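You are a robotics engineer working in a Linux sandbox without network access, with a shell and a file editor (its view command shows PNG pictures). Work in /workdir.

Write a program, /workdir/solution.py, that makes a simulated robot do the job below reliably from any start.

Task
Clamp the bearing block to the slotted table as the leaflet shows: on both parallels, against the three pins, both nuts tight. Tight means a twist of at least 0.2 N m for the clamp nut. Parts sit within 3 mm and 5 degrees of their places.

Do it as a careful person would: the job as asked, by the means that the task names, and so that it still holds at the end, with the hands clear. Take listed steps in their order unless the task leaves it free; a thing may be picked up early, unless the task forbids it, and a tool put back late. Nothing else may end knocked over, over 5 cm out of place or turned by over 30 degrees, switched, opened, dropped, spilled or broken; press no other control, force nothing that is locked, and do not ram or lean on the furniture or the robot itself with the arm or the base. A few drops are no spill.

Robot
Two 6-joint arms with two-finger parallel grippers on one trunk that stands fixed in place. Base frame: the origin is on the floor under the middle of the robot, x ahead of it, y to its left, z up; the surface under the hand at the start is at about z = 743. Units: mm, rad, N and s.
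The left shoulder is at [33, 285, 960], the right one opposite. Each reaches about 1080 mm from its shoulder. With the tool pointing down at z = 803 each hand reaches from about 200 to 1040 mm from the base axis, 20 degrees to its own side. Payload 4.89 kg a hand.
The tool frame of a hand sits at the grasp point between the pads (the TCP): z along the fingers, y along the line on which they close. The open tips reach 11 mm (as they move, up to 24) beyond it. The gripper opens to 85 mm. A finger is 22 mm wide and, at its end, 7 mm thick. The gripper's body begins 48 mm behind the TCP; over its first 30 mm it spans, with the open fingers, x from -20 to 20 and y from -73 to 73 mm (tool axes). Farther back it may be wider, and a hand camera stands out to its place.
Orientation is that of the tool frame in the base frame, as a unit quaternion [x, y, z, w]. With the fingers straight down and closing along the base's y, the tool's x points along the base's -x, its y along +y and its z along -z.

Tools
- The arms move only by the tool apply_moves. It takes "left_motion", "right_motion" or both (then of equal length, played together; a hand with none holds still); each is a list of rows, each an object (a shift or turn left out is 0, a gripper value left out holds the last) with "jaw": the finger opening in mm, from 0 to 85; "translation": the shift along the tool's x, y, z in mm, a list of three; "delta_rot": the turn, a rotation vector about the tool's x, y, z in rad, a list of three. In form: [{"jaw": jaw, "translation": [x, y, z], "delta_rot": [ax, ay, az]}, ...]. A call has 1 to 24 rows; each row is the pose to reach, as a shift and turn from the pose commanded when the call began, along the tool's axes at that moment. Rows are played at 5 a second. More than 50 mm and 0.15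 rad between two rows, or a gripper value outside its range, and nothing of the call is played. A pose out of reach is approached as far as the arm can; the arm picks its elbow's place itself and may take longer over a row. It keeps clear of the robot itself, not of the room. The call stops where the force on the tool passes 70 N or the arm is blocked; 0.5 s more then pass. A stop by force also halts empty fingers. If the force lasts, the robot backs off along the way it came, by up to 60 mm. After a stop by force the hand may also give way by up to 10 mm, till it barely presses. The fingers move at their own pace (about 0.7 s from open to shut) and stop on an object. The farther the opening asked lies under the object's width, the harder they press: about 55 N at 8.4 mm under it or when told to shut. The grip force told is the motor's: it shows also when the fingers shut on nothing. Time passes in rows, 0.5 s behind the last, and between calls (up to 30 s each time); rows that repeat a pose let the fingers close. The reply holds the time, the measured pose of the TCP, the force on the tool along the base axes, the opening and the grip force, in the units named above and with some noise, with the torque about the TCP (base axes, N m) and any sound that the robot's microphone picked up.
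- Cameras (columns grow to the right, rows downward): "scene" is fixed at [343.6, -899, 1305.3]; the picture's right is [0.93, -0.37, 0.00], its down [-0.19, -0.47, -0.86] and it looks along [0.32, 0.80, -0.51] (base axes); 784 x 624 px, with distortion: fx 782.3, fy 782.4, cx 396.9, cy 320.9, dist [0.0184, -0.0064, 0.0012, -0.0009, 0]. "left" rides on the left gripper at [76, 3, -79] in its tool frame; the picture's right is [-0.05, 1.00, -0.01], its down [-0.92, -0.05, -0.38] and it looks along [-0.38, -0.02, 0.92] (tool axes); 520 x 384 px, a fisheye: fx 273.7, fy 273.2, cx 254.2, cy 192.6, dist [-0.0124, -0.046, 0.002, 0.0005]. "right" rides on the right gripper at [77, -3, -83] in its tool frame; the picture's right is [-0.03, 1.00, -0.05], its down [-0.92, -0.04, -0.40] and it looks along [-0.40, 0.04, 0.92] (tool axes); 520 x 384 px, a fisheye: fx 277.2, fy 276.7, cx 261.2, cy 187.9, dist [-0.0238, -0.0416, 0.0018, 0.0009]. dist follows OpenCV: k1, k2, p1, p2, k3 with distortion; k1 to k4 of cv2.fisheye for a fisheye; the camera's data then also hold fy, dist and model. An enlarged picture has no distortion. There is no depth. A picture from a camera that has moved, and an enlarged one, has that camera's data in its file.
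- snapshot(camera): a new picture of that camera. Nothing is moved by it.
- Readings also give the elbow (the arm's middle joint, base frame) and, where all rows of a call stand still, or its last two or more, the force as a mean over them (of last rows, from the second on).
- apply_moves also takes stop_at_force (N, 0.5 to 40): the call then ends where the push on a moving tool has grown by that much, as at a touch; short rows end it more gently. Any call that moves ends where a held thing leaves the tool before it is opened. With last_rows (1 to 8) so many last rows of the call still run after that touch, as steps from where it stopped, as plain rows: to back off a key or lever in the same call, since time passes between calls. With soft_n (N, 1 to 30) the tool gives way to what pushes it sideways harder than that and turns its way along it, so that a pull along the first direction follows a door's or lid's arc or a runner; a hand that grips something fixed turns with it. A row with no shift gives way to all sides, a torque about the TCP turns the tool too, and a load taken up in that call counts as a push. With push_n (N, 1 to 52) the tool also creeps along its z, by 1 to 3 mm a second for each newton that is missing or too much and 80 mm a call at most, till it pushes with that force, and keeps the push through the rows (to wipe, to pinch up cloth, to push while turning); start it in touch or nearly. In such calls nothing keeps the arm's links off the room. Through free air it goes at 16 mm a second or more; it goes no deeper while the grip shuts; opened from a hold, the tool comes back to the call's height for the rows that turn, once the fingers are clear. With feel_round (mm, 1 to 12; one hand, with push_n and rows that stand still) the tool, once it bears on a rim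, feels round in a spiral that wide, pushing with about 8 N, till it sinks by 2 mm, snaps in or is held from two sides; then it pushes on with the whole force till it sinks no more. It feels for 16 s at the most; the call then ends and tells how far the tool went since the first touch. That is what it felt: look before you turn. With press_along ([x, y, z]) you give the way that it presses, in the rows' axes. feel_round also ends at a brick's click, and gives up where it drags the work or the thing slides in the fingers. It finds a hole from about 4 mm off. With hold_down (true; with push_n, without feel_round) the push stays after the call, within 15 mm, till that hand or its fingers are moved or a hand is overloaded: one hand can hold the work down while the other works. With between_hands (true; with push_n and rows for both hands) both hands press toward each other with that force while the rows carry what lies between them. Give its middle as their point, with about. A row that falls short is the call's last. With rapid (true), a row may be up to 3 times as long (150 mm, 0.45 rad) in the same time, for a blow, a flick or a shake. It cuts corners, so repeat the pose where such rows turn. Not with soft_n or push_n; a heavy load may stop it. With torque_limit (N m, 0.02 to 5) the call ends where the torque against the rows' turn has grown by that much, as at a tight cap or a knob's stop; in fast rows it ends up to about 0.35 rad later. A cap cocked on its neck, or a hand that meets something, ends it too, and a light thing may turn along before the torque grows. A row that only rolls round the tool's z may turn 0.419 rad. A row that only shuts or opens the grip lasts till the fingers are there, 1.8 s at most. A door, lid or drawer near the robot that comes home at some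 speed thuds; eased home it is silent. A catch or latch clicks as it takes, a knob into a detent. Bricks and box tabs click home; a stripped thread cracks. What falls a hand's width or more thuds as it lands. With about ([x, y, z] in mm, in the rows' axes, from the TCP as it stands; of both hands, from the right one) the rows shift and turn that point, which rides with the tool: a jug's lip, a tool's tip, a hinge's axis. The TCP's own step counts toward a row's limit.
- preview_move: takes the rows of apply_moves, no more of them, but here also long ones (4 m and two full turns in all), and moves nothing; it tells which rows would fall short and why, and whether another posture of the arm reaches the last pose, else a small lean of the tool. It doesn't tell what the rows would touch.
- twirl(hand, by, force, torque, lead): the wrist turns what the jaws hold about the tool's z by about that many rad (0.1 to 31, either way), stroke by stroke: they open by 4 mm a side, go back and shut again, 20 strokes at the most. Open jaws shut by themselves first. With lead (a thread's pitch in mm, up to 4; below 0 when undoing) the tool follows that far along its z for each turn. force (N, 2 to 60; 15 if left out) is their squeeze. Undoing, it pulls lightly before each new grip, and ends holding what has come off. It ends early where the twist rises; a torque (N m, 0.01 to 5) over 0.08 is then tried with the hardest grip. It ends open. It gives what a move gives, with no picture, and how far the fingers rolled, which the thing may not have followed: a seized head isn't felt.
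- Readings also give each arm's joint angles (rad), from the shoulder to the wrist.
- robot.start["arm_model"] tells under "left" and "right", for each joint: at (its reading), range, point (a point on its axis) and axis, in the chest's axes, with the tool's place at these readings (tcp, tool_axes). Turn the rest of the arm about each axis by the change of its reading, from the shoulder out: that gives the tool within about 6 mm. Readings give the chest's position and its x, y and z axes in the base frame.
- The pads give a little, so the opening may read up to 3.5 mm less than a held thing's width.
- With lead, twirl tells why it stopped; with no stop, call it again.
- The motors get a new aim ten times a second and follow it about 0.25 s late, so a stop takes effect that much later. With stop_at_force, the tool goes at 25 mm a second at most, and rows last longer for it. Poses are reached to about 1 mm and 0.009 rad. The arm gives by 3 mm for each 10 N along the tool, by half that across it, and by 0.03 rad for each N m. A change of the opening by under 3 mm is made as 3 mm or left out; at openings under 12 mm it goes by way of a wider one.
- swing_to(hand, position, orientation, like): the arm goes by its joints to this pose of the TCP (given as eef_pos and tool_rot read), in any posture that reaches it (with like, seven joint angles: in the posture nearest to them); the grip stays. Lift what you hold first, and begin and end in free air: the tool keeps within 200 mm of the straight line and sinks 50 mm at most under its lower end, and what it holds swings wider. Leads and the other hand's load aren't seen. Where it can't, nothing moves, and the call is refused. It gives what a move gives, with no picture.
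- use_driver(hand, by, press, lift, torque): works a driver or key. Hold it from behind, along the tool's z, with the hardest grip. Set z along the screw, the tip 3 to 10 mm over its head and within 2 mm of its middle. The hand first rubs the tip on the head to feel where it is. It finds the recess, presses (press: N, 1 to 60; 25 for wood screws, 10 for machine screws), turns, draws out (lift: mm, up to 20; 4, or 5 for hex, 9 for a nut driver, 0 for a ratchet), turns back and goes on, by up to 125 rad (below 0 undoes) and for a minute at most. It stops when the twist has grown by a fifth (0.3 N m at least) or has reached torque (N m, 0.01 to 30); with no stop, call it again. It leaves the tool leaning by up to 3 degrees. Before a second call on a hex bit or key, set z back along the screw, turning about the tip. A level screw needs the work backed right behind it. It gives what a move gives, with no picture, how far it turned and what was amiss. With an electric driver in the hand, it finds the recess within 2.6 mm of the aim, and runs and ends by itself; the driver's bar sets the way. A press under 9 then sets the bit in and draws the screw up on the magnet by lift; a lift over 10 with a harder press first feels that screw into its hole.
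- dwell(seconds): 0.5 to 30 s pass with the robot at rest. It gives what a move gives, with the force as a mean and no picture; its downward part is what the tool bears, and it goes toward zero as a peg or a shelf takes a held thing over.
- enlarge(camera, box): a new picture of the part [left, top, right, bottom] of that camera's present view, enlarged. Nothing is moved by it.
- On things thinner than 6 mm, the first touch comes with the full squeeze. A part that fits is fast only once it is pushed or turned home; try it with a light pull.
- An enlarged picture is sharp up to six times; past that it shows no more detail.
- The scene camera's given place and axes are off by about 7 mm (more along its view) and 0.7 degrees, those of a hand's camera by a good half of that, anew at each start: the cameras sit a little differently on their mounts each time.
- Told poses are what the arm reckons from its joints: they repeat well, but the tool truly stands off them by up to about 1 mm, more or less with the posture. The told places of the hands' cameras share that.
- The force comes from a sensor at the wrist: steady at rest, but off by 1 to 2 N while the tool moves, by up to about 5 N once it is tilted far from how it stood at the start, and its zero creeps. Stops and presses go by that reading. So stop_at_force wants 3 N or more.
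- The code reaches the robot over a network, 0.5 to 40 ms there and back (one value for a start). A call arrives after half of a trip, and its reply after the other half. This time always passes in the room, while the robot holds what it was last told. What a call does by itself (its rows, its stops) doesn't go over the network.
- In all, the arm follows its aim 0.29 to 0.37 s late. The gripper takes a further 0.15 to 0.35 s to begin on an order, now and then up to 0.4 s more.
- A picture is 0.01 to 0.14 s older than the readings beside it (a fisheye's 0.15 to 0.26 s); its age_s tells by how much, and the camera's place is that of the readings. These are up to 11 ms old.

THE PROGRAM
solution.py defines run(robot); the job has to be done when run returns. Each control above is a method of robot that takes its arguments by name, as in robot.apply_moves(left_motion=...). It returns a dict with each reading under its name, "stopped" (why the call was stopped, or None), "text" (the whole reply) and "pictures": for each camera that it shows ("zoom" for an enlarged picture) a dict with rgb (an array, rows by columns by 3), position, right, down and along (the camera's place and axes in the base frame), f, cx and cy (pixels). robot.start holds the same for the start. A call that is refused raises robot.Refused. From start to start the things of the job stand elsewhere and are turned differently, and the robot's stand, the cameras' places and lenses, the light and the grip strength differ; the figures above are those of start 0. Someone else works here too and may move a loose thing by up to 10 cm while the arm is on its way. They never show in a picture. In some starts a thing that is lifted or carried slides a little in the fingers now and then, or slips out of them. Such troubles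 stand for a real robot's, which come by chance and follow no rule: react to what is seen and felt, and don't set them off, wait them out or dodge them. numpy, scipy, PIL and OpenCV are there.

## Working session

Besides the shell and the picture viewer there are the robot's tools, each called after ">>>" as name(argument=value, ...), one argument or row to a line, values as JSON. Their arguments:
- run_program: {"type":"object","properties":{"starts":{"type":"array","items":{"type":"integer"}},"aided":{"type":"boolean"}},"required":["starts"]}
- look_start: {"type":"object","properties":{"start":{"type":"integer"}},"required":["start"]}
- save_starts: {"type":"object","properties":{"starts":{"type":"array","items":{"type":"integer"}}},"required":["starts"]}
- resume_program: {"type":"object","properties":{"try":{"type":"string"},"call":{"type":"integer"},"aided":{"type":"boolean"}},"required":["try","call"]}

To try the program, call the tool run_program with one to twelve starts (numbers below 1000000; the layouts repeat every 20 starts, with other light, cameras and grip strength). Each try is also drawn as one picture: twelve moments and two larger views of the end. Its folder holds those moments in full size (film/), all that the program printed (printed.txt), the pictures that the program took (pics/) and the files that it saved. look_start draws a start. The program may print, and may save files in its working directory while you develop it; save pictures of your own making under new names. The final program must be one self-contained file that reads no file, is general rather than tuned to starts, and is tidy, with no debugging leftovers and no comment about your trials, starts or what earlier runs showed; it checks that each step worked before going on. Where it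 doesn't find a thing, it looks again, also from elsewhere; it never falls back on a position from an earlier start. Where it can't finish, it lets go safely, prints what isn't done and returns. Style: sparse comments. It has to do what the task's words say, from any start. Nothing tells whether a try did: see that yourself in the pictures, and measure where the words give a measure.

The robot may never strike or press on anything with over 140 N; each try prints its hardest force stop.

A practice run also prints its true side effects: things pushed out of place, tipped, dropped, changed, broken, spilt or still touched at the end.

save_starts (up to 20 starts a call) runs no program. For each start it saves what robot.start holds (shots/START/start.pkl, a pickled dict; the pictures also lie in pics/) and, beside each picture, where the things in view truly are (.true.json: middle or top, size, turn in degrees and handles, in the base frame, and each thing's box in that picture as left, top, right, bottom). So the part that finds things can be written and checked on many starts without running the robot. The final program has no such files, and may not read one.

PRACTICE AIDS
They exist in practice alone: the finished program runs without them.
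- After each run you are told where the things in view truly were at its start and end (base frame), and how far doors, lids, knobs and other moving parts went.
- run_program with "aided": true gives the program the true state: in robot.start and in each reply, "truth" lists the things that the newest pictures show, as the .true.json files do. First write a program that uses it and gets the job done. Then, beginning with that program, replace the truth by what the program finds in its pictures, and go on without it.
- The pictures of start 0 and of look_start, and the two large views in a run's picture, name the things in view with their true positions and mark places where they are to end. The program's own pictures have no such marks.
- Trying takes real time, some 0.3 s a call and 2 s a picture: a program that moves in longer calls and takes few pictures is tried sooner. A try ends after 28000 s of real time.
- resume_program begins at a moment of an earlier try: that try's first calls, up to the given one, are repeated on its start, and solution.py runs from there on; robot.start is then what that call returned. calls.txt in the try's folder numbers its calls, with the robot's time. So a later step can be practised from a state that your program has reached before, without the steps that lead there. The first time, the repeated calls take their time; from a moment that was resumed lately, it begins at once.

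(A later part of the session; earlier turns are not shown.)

>>> run_program(
  starts=[3],
  aided=true,
)

```text
start 3: the program ran to its end; ended at 2 s after 10 calls; force stops 0; side effects: none; picture: runs/002_start3/film.png
truly, at the start (base frame, mm): bearing block middle [794.0, -234.0, 741.0], turned 18.0 degrees; stop pin middle [636.0, 373.0, 751.0], turned -134.0 degrees; stop pin middle [648.0, 302.0, 751.0], turned -103.0 degrees; stop pin middle [693.0, 261.0, 751.0], turned 79.0 degrees; tee bolt middle [566.0, 264.0, 764.0], turned -106.0 degrees; ground parallel middle [827.0, 242.0, 738.0], turned -99.0 degrees; stepped packer middle [837.0, 333.0, 752.0], turned 19.0 degrees; slotted strap middle [544.0, 120.0, 737.0], turned 84.0 degrees; tee bolt middle [757.0, -182.0, 764.0], turned -95.0 degrees; ground parallel middle [588.0, 5.0, 738.0], turned 63.0 degrees; stepped packer middle [572.0, -78.0, 752.0], turned -109.0 degrees; slotted strap middle [618.0, -219.0, 737.0], turned 31.0 degrees; clamp nut middle [634.0, 433.0, 738.0], turned 18.0 degrees; clamp nut middle [723.0, -208.0, 738.0], turned 178.0 degrees; dowel block middle [744.0, 313.0, 742.0], turned -48.0 degrees; die spring middle [715.0, -409.0, 757.0], turned -109.0 degrees
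truly, at the end (base frame, mm): bearing block middle [794.0, -234.0, 741.0], turned 18.0 degrees; stop pin middle [636.0, 373.0, 751.0], turned -134.0 degrees; stop pin middle [648.0, 302.0, 751.0], turned -103.0 degrees; stop pin middle [693.0, 261.0, 751.0], turned 79.0 degrees; tee bolt middle [566.0, 264.0, 764.0], turned -106.0 degrees; ground parallel middle [827.0, 242.0, 738.0], turned -99.0 degrees; stepped packer middle [837.0, 333.0, 752.0], turned 19.0 degrees; slotted strap middle [544.0, 120.0, 737.0], turned 84.0 degrees; tee bolt middle [757.0, -182.0, 764.0], turned -95.0 degrees; ground parallel middle [588.0, 5.0, 738.0], turned 63.0 degrees; stepped packer middle [572.0, -78.0, 752.0], turned -109.0 degrees; slotted strap middle [618.0, -219.0, 737.0], turned 31.0 degrees; clamp nut middle [634.0, 433.0, 738.0], turned 18.0 degrees; clamp nut middle [723.0, -208.0, 738.0], turned 178.0 degrees; dowel block middle [744.0, 313.0, 742.0], turned -48.0 degrees
size': [86.0, 48.0, 19.0], 'yaw': 18.0, 'tilt': 0, 'foot_top_z': [731.0, 750.0]}, {'name': 'stop pin', 'centre': [636.0, 373.0, 751.0], 'size': [11.0, 11.0, 40.0], 'yaw': -134.0, 'tilt': 0, 'foot_top_z': [731.0, 771.0]}, {'name': 'stop pin', 'centre': [648.0, 302.0, 751.0], 'size': [11.0, 11.0, 40.0], 'yaw': -103.0, 'tilt': 0, 'foot_top_z': [731.0, 771.0]}, {'name': 'stop pin', 'centre': [693.0, 261.0, 751.0], 'size': [11.0, 11.0, 40.0], 'yaw': 79.0, 'tilt': 0, 'foot_top_z': [731.0, 771.0]}, {'name': 'tee bolt', 'centre': [566.0, 264.0, 764.0], 'size': [25.0, 16.0, 66.0], 'yaw': -106.0, 'tilt': 0, 'foot_top_z': [731.0, 797.0]}, {'name': 'ground parallel', 'centre': [827.0, 242.0, 738.0], 'size': [77.0, 11.0, 13.0], 'yaw': -99.0, 'tilt': 0, 'foot_top_z': [731.0, 744.0]}, {'name': 'stepped packer',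 'centre': [837.0, 333.0, 752.0], 'size': [36.0, 25.0, 42.0], 'yaw': 19.0, 'tilt': 0, 'foot_top_z': [731.0, 773.0]}, {'name': 'slotted strap', 'centre': [544.0, 120.0, 737.0], 'size': [73.0, 23.0, 11.0], 'yaw': 84.0, 'tilt': 0, 'foot_top_z': [731.0, 742.0]}, {'name': 'tee bolt', 'centre': [757.0, -182.0, 764.0], 'size': [25.0, 16.0, 66.0], 'yaw': -95.0, 'tilt': 0, 'foot_top_z': [731.0, 797.0]}, {'name': 'ground parallel', 'centre': [588.0, 5.0, 738.0], 'size': [77.0, 11.0, 13.0], 'yaw': 63.0, 'tilt': 0, 'foot_top_z': [731.0, 744.0]}, {'name': 'stepped packer', 'centre': [572.0, -78.0, 752.0], 'size': [36.0, 25.0, 42.0], 'yaw': -109.0, 'tilt': 0, 'foot_top_z': [731.0, 773.0]}, {'name': 'slotted strap', 'centre': [618.0, -219.0, 737.0], 'size': [73.0, 23.0, 11.0], 'yaw': 31.0, 'tilt': 0, 'foot_top_z': [731.0, 742.0]}, {'name': 'clamp nut', 'centre': [634.0, 433.0, 738.0], 'size': [27.0, 27.0, 13.0], 'yaw': 18.0, 'tilt': 0, 'foot_top_z': [731.0, 744.0]}, {'name': 'clamp nut', 'centre': [723.0, -208.0, 738.0], 'size': [27.0, 27.0, 13.0], 'yaw': 178.0, 'tilt': 0, 'foot_top_z': [731.0, 744.0]}, {'name': 'dowel block', 'centre': [744.0, 313.0, 742.0], 'size': [124.0, 42.0, 21.0], 'yaw': -48.0, 'tilt': 0, 'foot_top_z': [731.0, 752.0]}, {'name': 'die spring', 'centre': [715.0, -409.0, 757.0], 'size': [24.0, 24.0, 52.0], 'yaw': -109.0, 'tilt': 0, 'foot_top_z': [731.0, 783.0]}]
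3.56 times; it has an f, cx and cy of its own
{'position': array([ -79.5, -845.7, 1348.9]), 'right': array([ 0.7539, -0.657 ,  0.    ]), 'down': array([-0.2579, -0.2959, -0.9198]), 'along': array([ 0.6043,  0.6934, -0.3925]), 'f': 2999.3, 'cx': 500.1, 'cy': 113.6, 'age_s': 0.068, 'rgb': (630, 784, 3)}
```

```bash
cd /workdir; ls -R runs/002_start3; head -c 2500 runs/002_start3/printed.txt; cat runs/002_start3/calls.txt | cut -c1-200
```

```text
runs/002_start3:
calls.txt
film
film.png
pics
printed.txt
solution.py

runs/002_start3/film:
00_0s.png
01_0s.png
02_0s.png
03_0s.png
04_0s.png
05_0s.png
06_2s.png
07_2s.png
08_2s.png
09_2s.png
10_2s.png
11_2s.png

runs/002_start3/pics:
000_left.json
000_left.png
000_right.json
000_right.png
000_scene.json
000_scene.png
002_zoom.json
002_zoom.png
003_zoom.json
003_zoom.png
004_zoom.json
004_zoom.png
005_zoom.json
005_zoom.png
006_zoom.json
006_zoom.png
007_zoom.json
007_zoom.png
008_zoom.json
008_zoom.png
009_zoom.json
009_zoom.png
010_zoom.json
010_zoom.png
time: 2.3
left_eef_pos: [547.5, 327.8, 1070.8]
left_tool_rot: [0.0, 1.0, 0.0, 0.0]
left_force: [0.0, 0.0, 0.4]
left_torque: [0.01, 0.0, 0.01]
left_opening: 85.1
left_grasp_force: 0.1
left_joint angles: [-0.087, -0.017, 0.0, 1.773, 1.756, 1.571, -0.087]
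left_elbow: [52.9, 412.1, 1385.1]
right_eef_pos: [439.6, -171.1, 1057.7]
right_tool_rot: [0.0, 1.0, 0.001, 0.001]
right_force: [-0.2, -0.1, -0.1]
right_torque: [0.01, -0.04, -0.01]
right_opening: 85.1
right_grasp_force: 0.1
right_joint angles: [0.281, -0.117, 0.0, 1.901, 1.785, 1.571, 0.281]
right_elbow: [9.9, -427.1, 1381.8]
right joints allow a turn about the tool's z of: [2.618, -3.316]
chest position: [0.1, -0.2, 960.0]
chest axes: [[1.0, -0.0001, 0.0], [0.0001, 1.0, 0.0], [0.0, 0.0, 1.0]]
dict_keys(['stopped', 'text', 'time', 'left_eef_pos', 'left_tool_rot', 'left_force', 'left_torque', 'left_opening', 'left_grasp_force', 'left_joint angles', 'left_elbow', 'right_eef_pos', 'right_tool_rot', 'right_force', 'right_torque', 'right_opening', 'right_grasp_force', 'right_joint angles', 'right_elbow', "right joints allow a turn about the tool's z of", 'chest position', 'chest axes', 'truth', 'pictures']) dict_keys([])
[{'name': 'bearing block', 'centre': [794.0, -234.0, 741.0], 'size': [86.0, 48.0, 19.0], 'yaw': 18.0, 'tilt': 0, 'foot_top_z': [731.0, 750.0]}, {'name': 'stop pin', 'centre': [636.0, 373.0, 751.0], 'size': [11.0, 11.0, 40.0], 'yaw': -134.0, 'tilt': 0, 'foot_top_z': [731.0, 771.0]}, {'name': 'stop pin', 'centre': [648.0, 302.0, 751.0], 'size': [11.0, 11.0, 40.0], 'yaw': -103.0, 'tilt': 0, 'foot_top_z': [731.0, 771.0]}, {'name': 'stop pin', 'centre': [693.0, 261.0, 751.0], 'size': [11.0, 11.0, 40.0], 'yaw': 79.0, 'tilt': 0, 'foot_top_z': [731.0, 771.0]}, {'name': 'tee bolt', 'centre': [566.0, 264.0, 764.0], 'size': [25.0, 16.0, 66.0], 'yaw': -106.0, 'tilt': 0, 'foot_top_z': [731.0, 797.0]}, {'name': 'ground parallel', 'centre': [827.0, 242.0, 738.0], 'size': [77.0, 11.0, 13.0], 'yaw': -99.0, 'tilt': 0, 'foot_top_z': [731.0, 744.0]}, {'name': 'stepped packer', 'centre':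 [837.0, 333.0, 752.0], 'size': [36.0, 25.0, 42.0], 'yaw': 19.0, 'tilt': 0, 'foot_top_z': [731.0, 773.0]}, {'name': 'slotted strap', 'centre': [544.0, 120.0, 737.0], 'size': [73.0, 23.0, 11.0], 'yaw': 84.0, 'tilt': 0, 'foot_top_z': [731.0, 742.0]}, {'name': 'tee bolt', 'centre': [757.0, -182.0, 764.0], 'size': [25.0, 16.0, 66.0], 'yaw': -95.0, 'tilt': 0, 'foot_top_z': [731.0, 797.0]}, {'name': 'ground parallel', 'centre': [588.0, 5.0,1 2.3 s apply_moves
2 2.3 s enlarge
3 2.3 s enlarge
4 2.4 s enlarge
5 2.4 s enlarge
6 2.4 s enlarge
7 2.4 s enlarge
8 2.4 s enlarge
9 2.5 s enlarge
10 2.5 s enlarge
```

View /workdir/runs/002_start3/film.png

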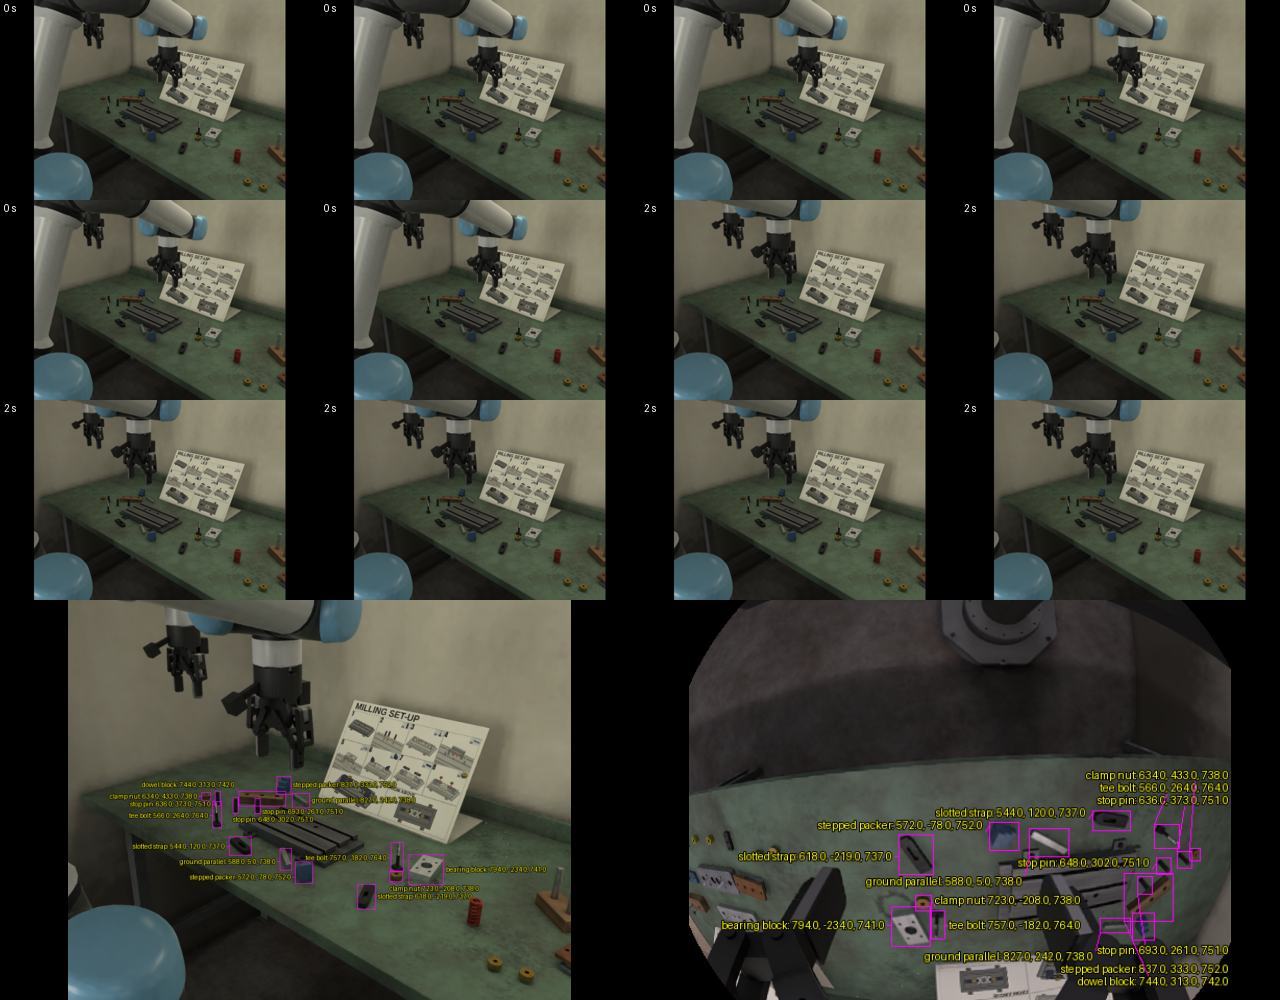

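```bash
cd /workdir; python3 - <<'E'
import json,numpy as np,cv2
P='runs/002_start3/pics/'
sc=json.load(open(P+'000_scene.json'))
c=np.array([[449,156],[657,198],[595,379],[391,328]],float)
K=np.array([[sc['f'],0,sc['cx']],[0,sc['fy'],sc['cy']],[0,0,1]])
n=cv2.undistortPoints(c[:,None],K,np.array(sc['dist']))[:,0]
W,H=1890,1400
Hm=cv2.getPerspectiveTransform(np.float32([[0,0],[W,0],[W,H],[0,H]]),np.float32(n))
out=np.zeros((H,W,3),np.uint8)
for i in range(2,10):
    j=json.load(open(P+f'{i:03d}_zoom.json')); im=cv2.imread(P+f'{i:03d}_zoom.png')
    Kz=np.array([[j['f'],0,j['cx']],[0,j['f'],j['cy']],[0,0,1]])
    w=cv2.warpPerspective(im,Kz@Hm,(W,H),flags=cv2.WARP_INVERSE_MAP|cv2.INTER_CUBIC)
    m=cv2.warpPerspective(np.ones(im.shape[:2],np.uint8),Kz@Hm,(W,H),flags=cv2.WARP_INVERSE_MAP|cv2.INTER_NEAREST)
    m=cv2.erode(m,np.ones((7,7)))>0
    out[m]=w[m]
cv2.imwrite('v/leaf.png',np.clip(out*1.4,0,255).astype(np.uint8))
E
```

```text
(no output)
```

View /workdir/v/leaf.png

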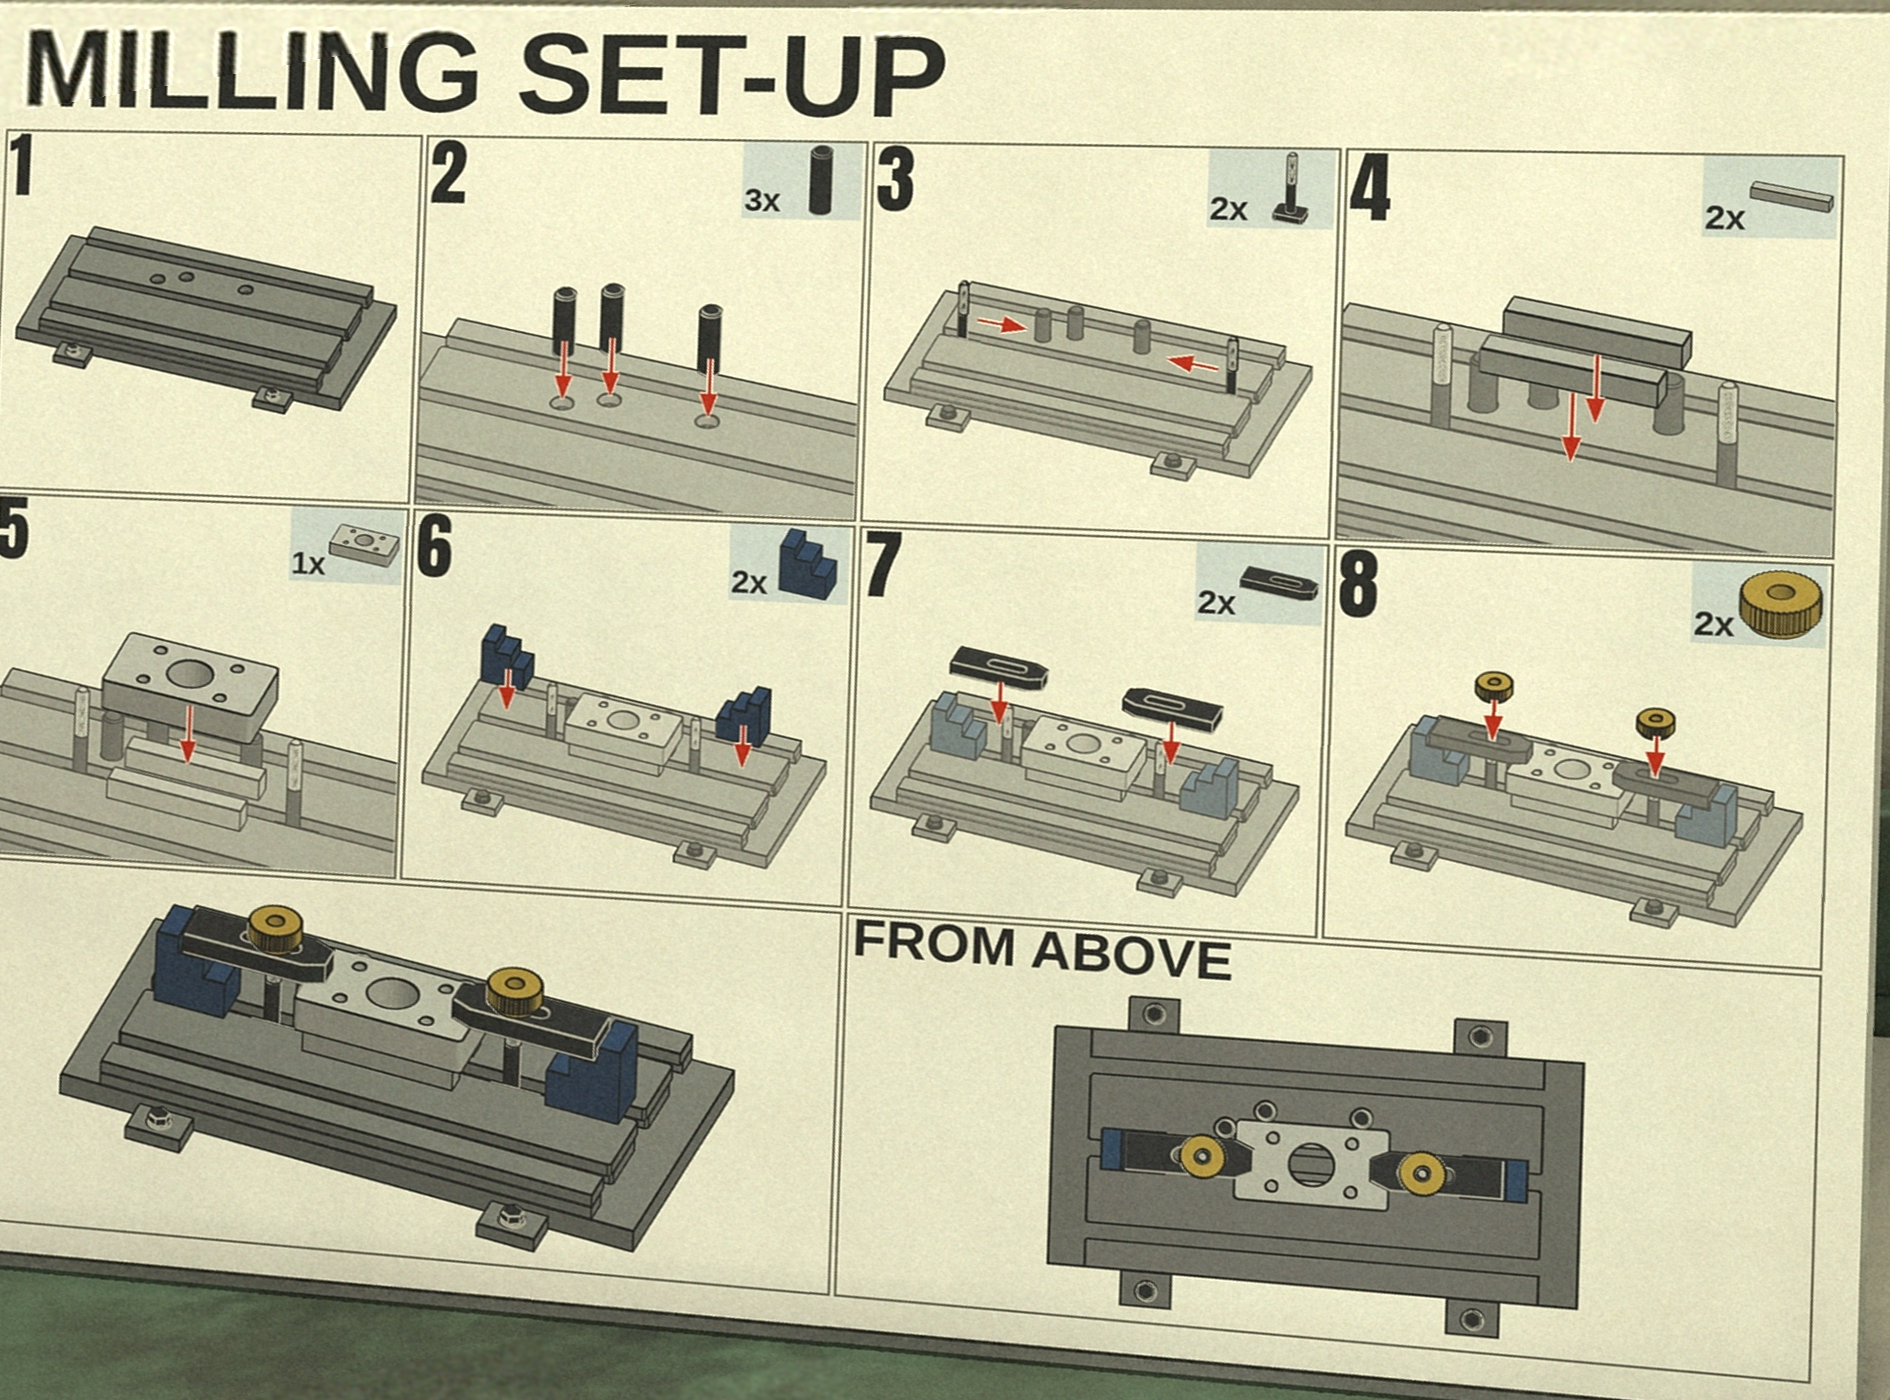

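View /workdir/runs/002_start3/pics/010_zoom.png

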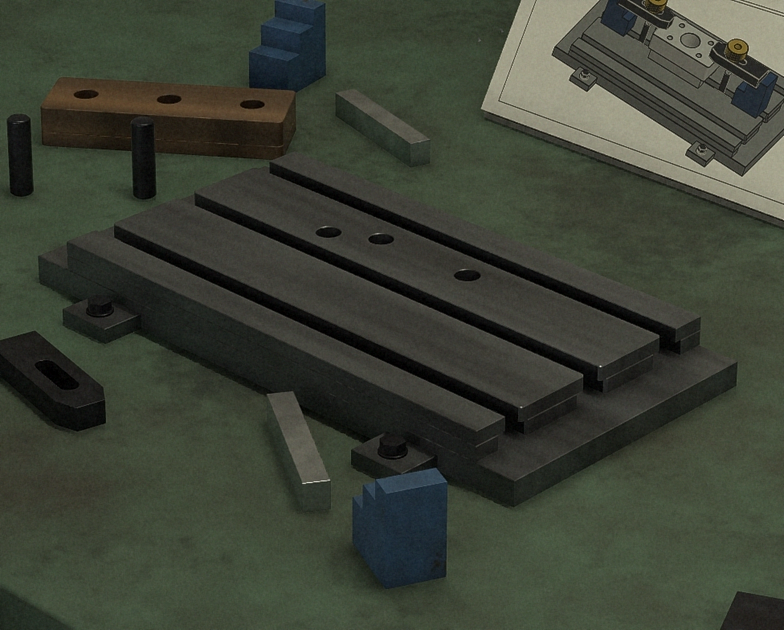

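View /workdir/v/scene4.png

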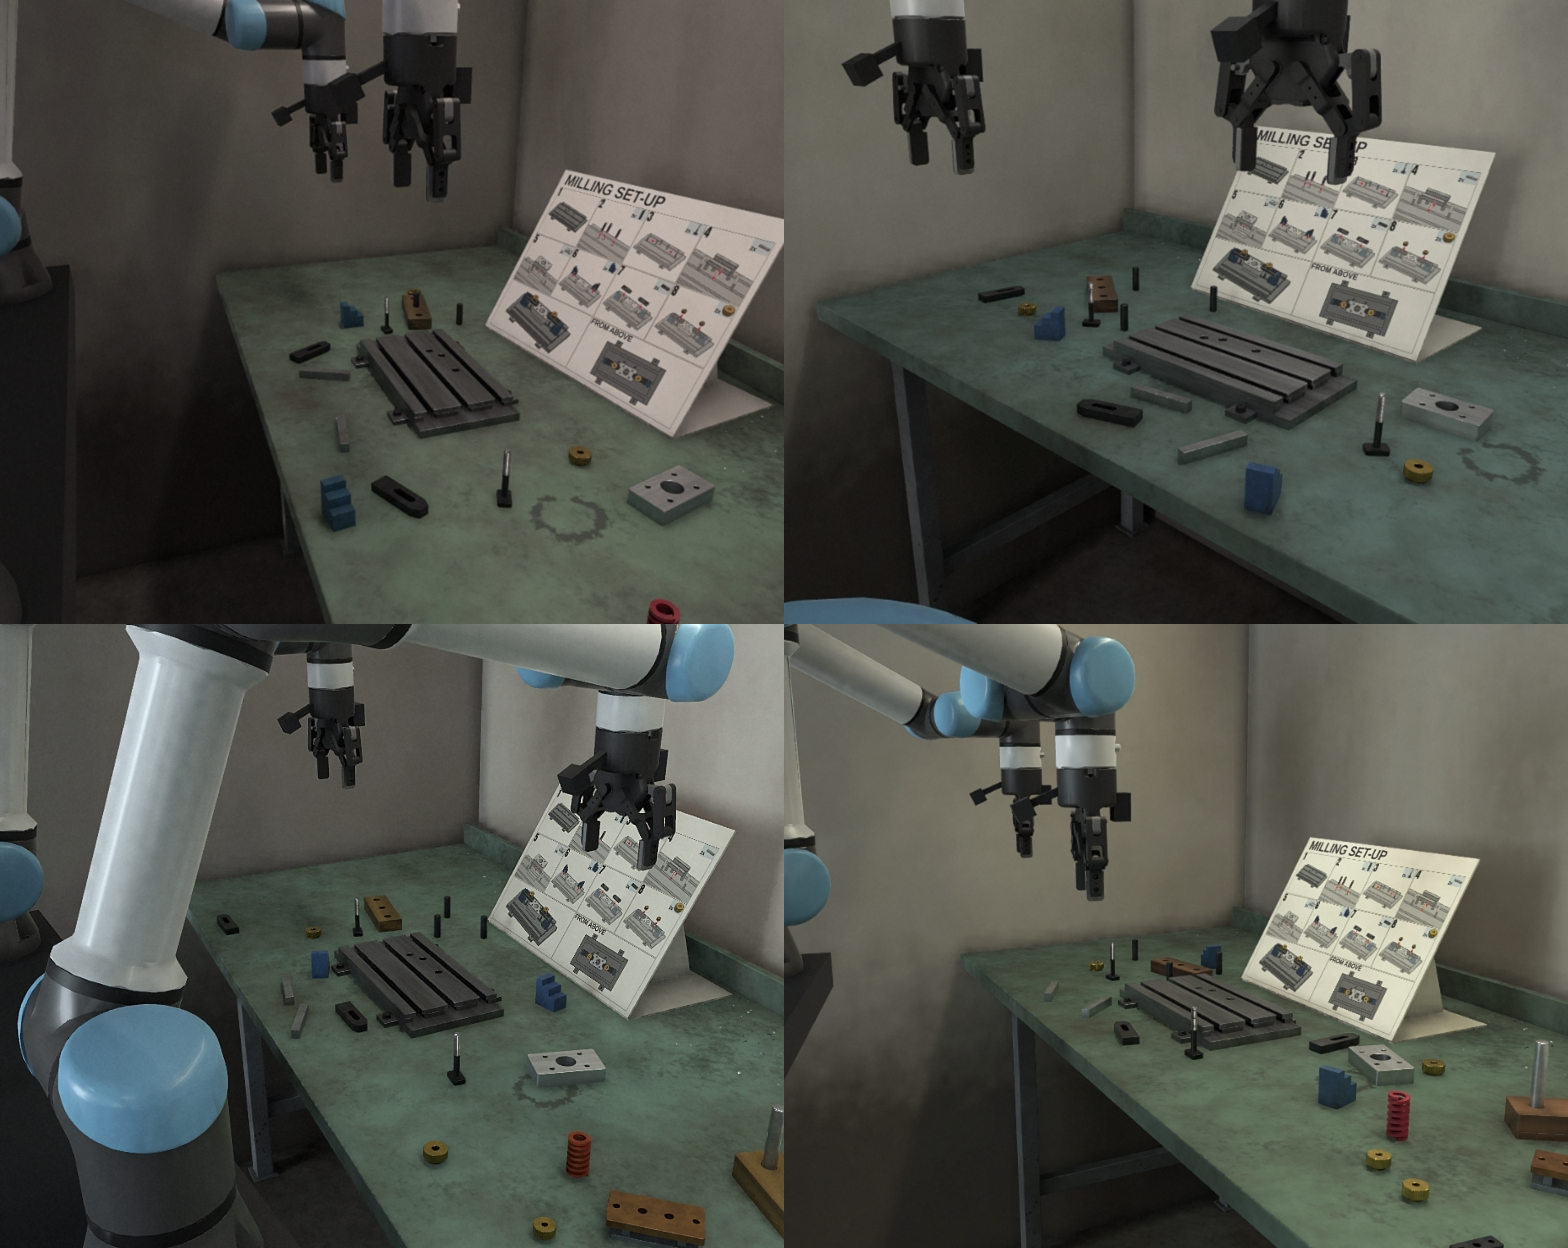

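View /workdir/v/scene8.png

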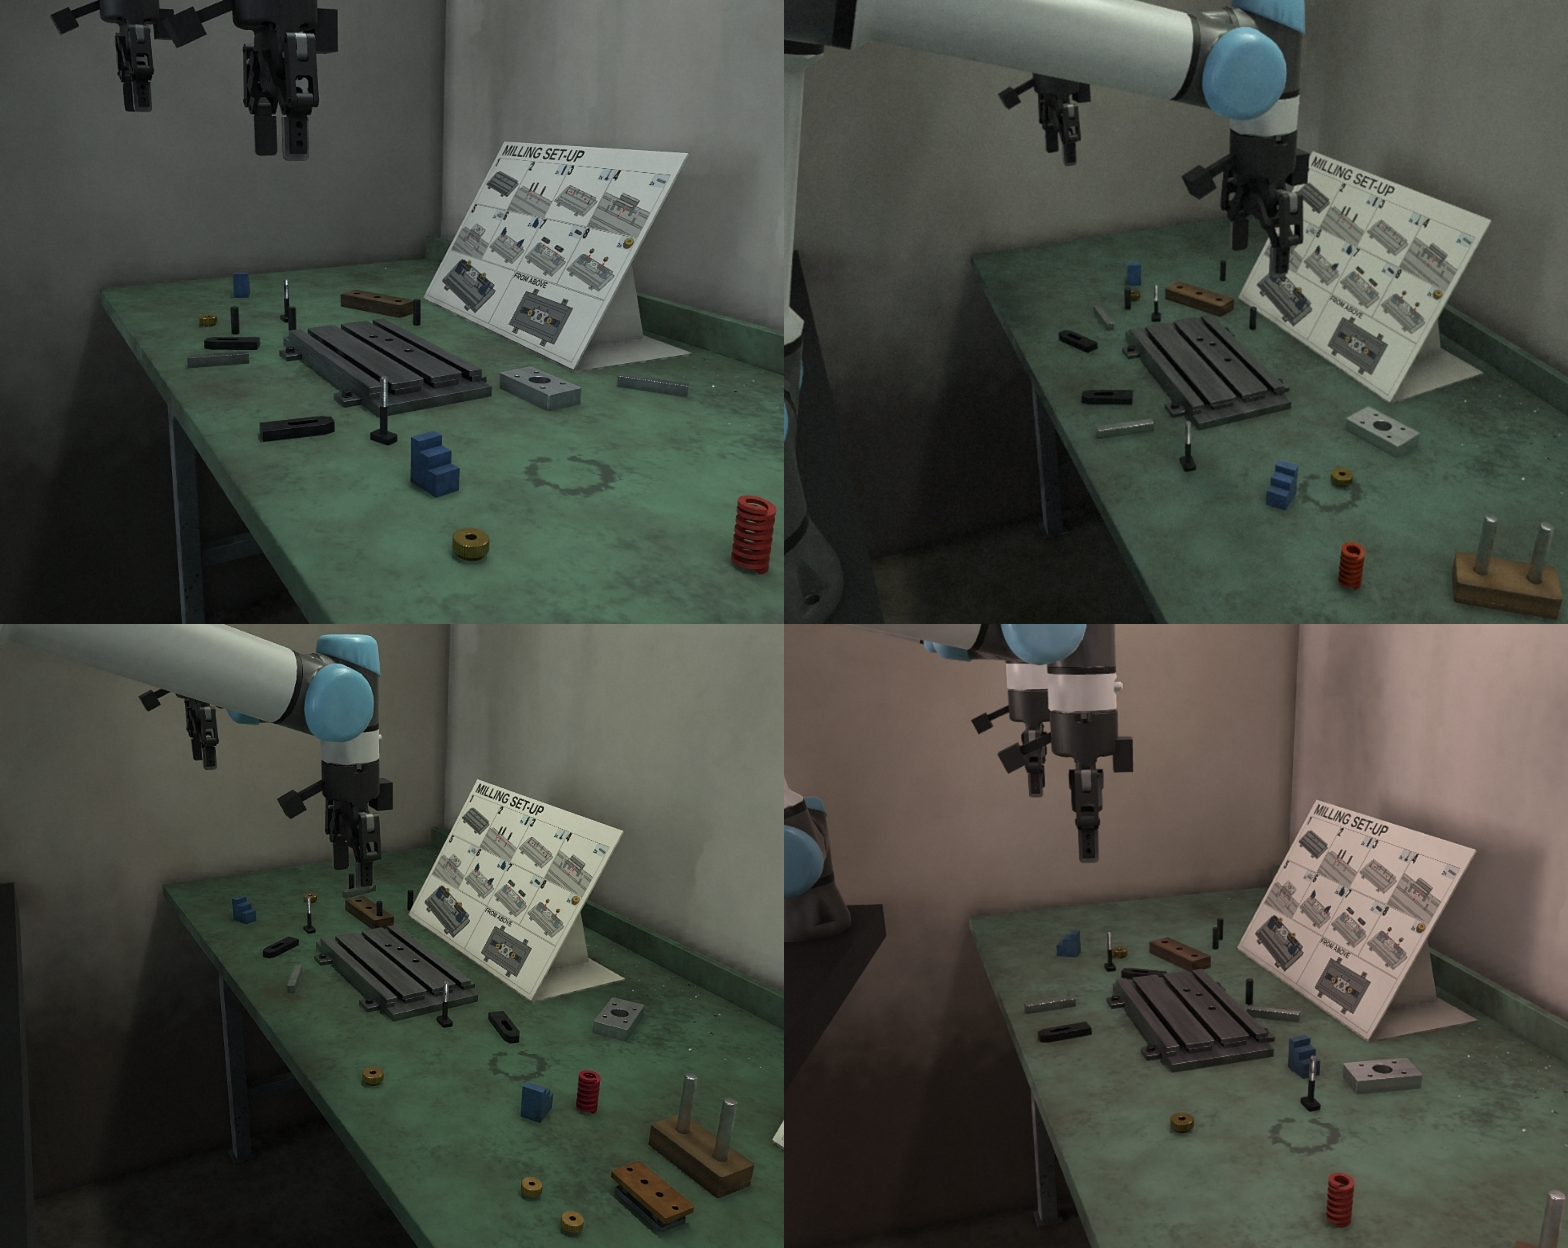

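View /workdir/v/scene12.png

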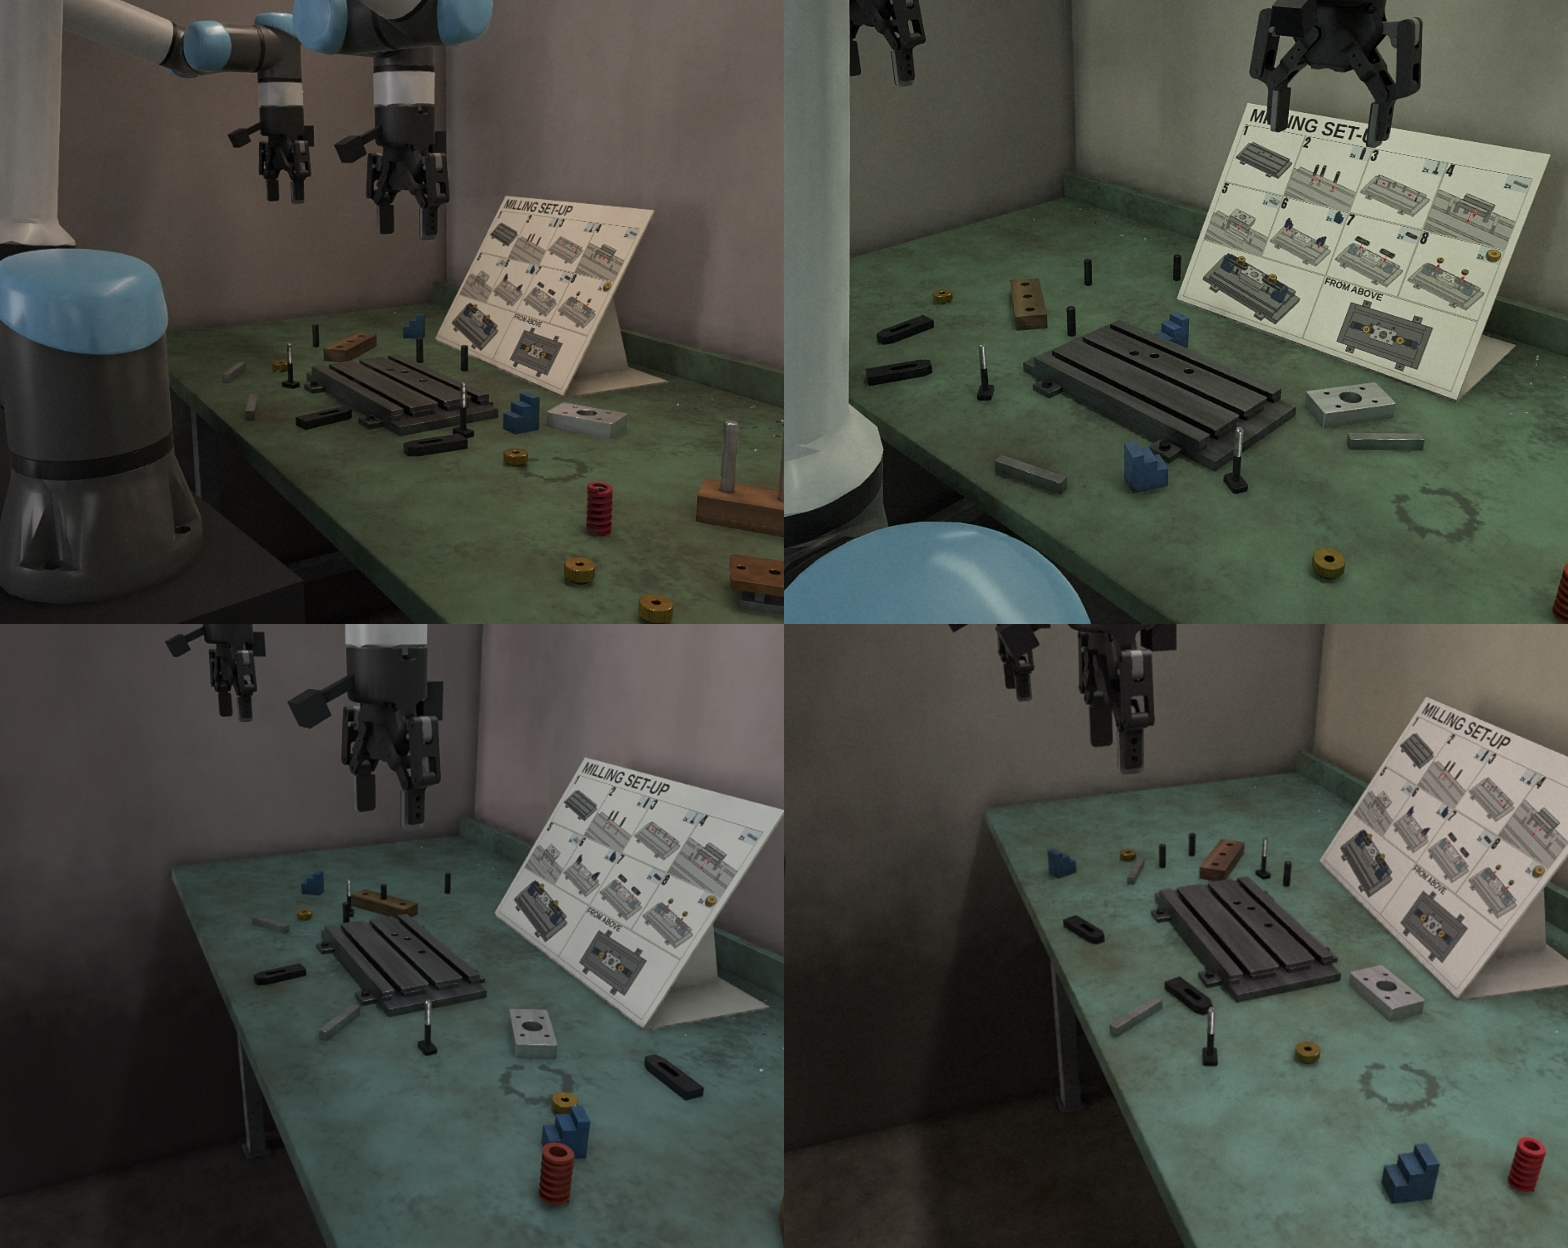

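View /workdir/v/scene16.png

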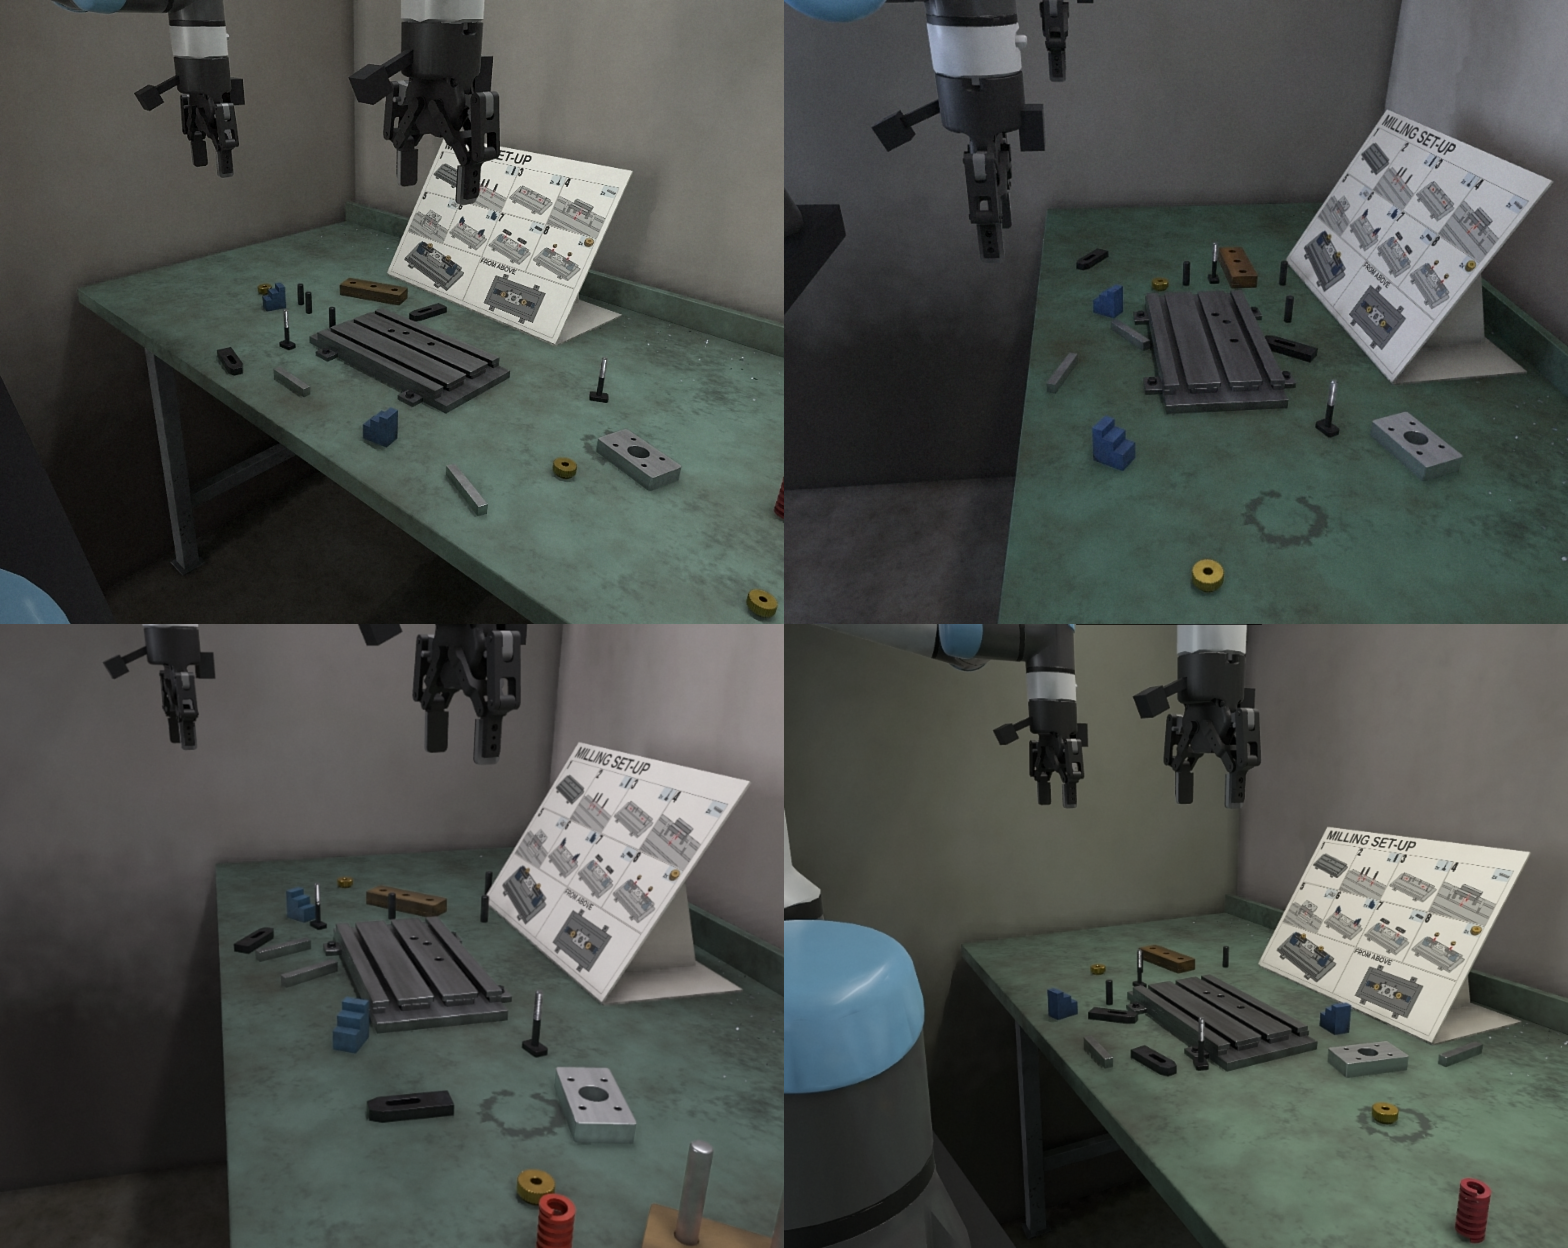

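```bash
cd /workdir; python3 - <<'E'
import json,pickle,numpy as np
ab={'bearing block':'B','clamp nut':'N','ground parallel':'G','slotted strap':'S','stepped packer':'K','stop pin':'p','tee bolt':'T','dowel block':'D','leaflet':'L'}
for s in range(20):
    T={}
    for c in ['scene','left','right']:
        j=json.load(open(f'shots/{s}/pics/000_{c}.true.json'))
        for t in j['things']: T[(t['name'],tuple(t.get('centre',t.get('top',[]))))]=t
    b=[t for t in T.values() if t['name']=='bearing block'][0]
    z=b['foot_top_z'][0]
    o=f"{s} z{z:.0f} {b['size']}"
    for k in sorted(T):
        t=T[k]
        if t['name'] not in ab: continue
        o+=f" {ab[t['name']]}{t['centre'][0]:.0f},{t['centre'][1]:.0f}"
        if t['name']=='leaflet': o+=f"y{t['yaw']}"
        if t['tilt'] or abs(t['foot_top_z'][0]-z)>1: o+=f"(tilt{t['tilt']},dz{t['foot_top_z'][0]-z})"
    print(o)
E
```

```text
0 z743 [94.0, 52.0, 21.0] B831,-288 N713,367 N757,-515 G574,-96 G651,233 L1041,-155y-91.0 S538,14 S753,-389 K542,-228 K879,-81 p640,154 p710,297 p768,244 T730,-281 T766,141
1 z742 [96.0, 54.0, 21.0] B770,-470 N674,-503 N675,172 D852,91 G438,-536 G640,49 S509,-325 S561,-182 K561,-428 K827,-237 p795,130 p869,-48 p911,78 T766,43 T784,-375
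2 z742 [94.0, 52.0, 21.0] B928,-78 N586,589 N805,-152 D719,512 G531,235 G565,120 S602,399 S615,30 K692,395 K881,31 p713,559(tilt0,dz9.0) p799,444 p886,234 T656,498 T873,114
3 z731 [86.0, 48.0, 19.0] B794,-234 N634,433 N723,-208 D744,313 G588,5 G827,242 S544,120 S618,-219 K572,-78 K837,333 p636,373 p648,302 p693,261 T566,264 T757,-182
4 z744 [86.0, 48.0, 19.0] B761,-455 N719,-352 N777,253 D736,156 G475,-184 G505,-17 L937,-144y-86.0 S490,-338 S510,70 K417,-339 K614,164 p736,156(tilt0,dz7.0) p791,91 p906,113 T595,-382 T660,113
5 z741 [88.0, 49.0, 20.0] B815,-241 N681,-269 N710,379 D835,345 G582,-93 G627,22 S563,42 S730,471 K546,-182 K672,277 p763,220 p909,339 p918,179 T699,-216 T744,270
6 z741 [90.0, 50.0, 20.0] B615,-306 N376,-353 N562,290 D710,292 G392,9 G423,110 L919,-60y-100.0 S452,420 S461,-23 K500,145 K730,-152 p743,160 p808,109 p812,226 T491,-237 T634,254
7 z735 [95.0, 53.0, 21.0] B931,-108 N657,552 N997,-129 D806,460 G549,388 G611,269 S631,124 S917,0 K831,-188 K885,521 p749,616 p769,400 p882,456 T675,472 T707,13
8 z738 [87.0, 48.0, 19.0] B904,-217 N630,246 N661,-467 G599,50 G1034,-257 S618,-204 S634,117 K688,-362 K729,418 p655,182 p730,146 p918,113 T690,-255 T747,222
9 z734 [90.0, 50.0, 20.0] B842,-385 N711,186 N731,-445 D813,113 G525,-219 G627,125 S534,-128 S555,63 K643,-440 K744,259 p686,151 p850,-19 p905,190 T569,-326 T716,92
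10 z744 [91.0, 51.0, 20.0] B987,-333 N584,-334 N724,359 D802,223 G578,-3 G836,363 S592,135 S819,-283 K570,307 K748,-480 p807,177(tilt0,dz8.0) p824,379 p898,233 T671,203 T746,-228
11 z734 [88.0, 49.0, 20.0] B921,-108 N604,396 N653,-195 D709,368 G488,172 G823,103 S511,71 S639,287 K513,416 K828,-68 p781,420 p796,471 p797,161 T585,335 T815,-159
12 z741 [91.0, 51.0, 20.0] B709,-322 N531,188 N547,-363 D687,218 G393,11 G455,202 L913,-26y-101.0 S451,-92 S501,-269 K637,-275 K852,254 p663,301 p744,90 p768,-1 T498,92 T563,-247
13 z739 [88.0, 49.0, 20.0] B726,-320 N474,-409 N656,276 D708,159 G417,-116 G683,-379 L933,-213y-96.0 S477,153 S555,236 K482,-211 K734,-69 p685,58 p829,148 p926,51 T507,38 T530,-285
14 z738 [85.0, 47.0, 19.0] B768,-316 N703,-440 N707,197 D846,164 G586,-167 G640,187 S577,1 S841,-460 K658,-486 K778,314 p754,134 p846,164(tilt0,dz7.0) p995,179 T649,-270 T782,174
15 z747 [86.0, 48.0, 19.0] B865,-173 N704,335 N719,-243 D842,256 G568,-113 G697,272 S568,111 S642,-93 K587,318 K708,-437 p746,284 p810,313 p904,152 T620,-208 T886,197
16 z734 [86.0, 48.0, 19.0] B740,-285 N634,460 N657,-245 D792,324 G500,121 G539,-204 S457,230 S818,196 K525,-61 K615,386 p651,247 p653,328 p661,370 T556,233 T829,-164
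17 z740 [91.0, 51.0, 20.0] B984,-220 N720,-384 N748,244 D890,298 G589,-23 G684,73 S637,366 S905,16 K647,-202 K657,163 p793,254 p929,107 p957,241 T843,267 T900,-172
18 z736 [94.0, 52.0, 21.0] B754,-540 N638,-615 N816,240 G611,-36 G617,-133 S586,20 S599,-470 K599,-323 K685,104 p818,39 p947,-36 p1027,83 T696,52 T774,-420
19 z738 [90.0, 50.0, 20.0] B704,-321 N608,-420 N612,227 D753,202 G428,-91 G826,-379 S475,-158 S515,11 K459,72 K765,-214 p543,71 p679,184 p835,118 T523,-196 T633,117
```

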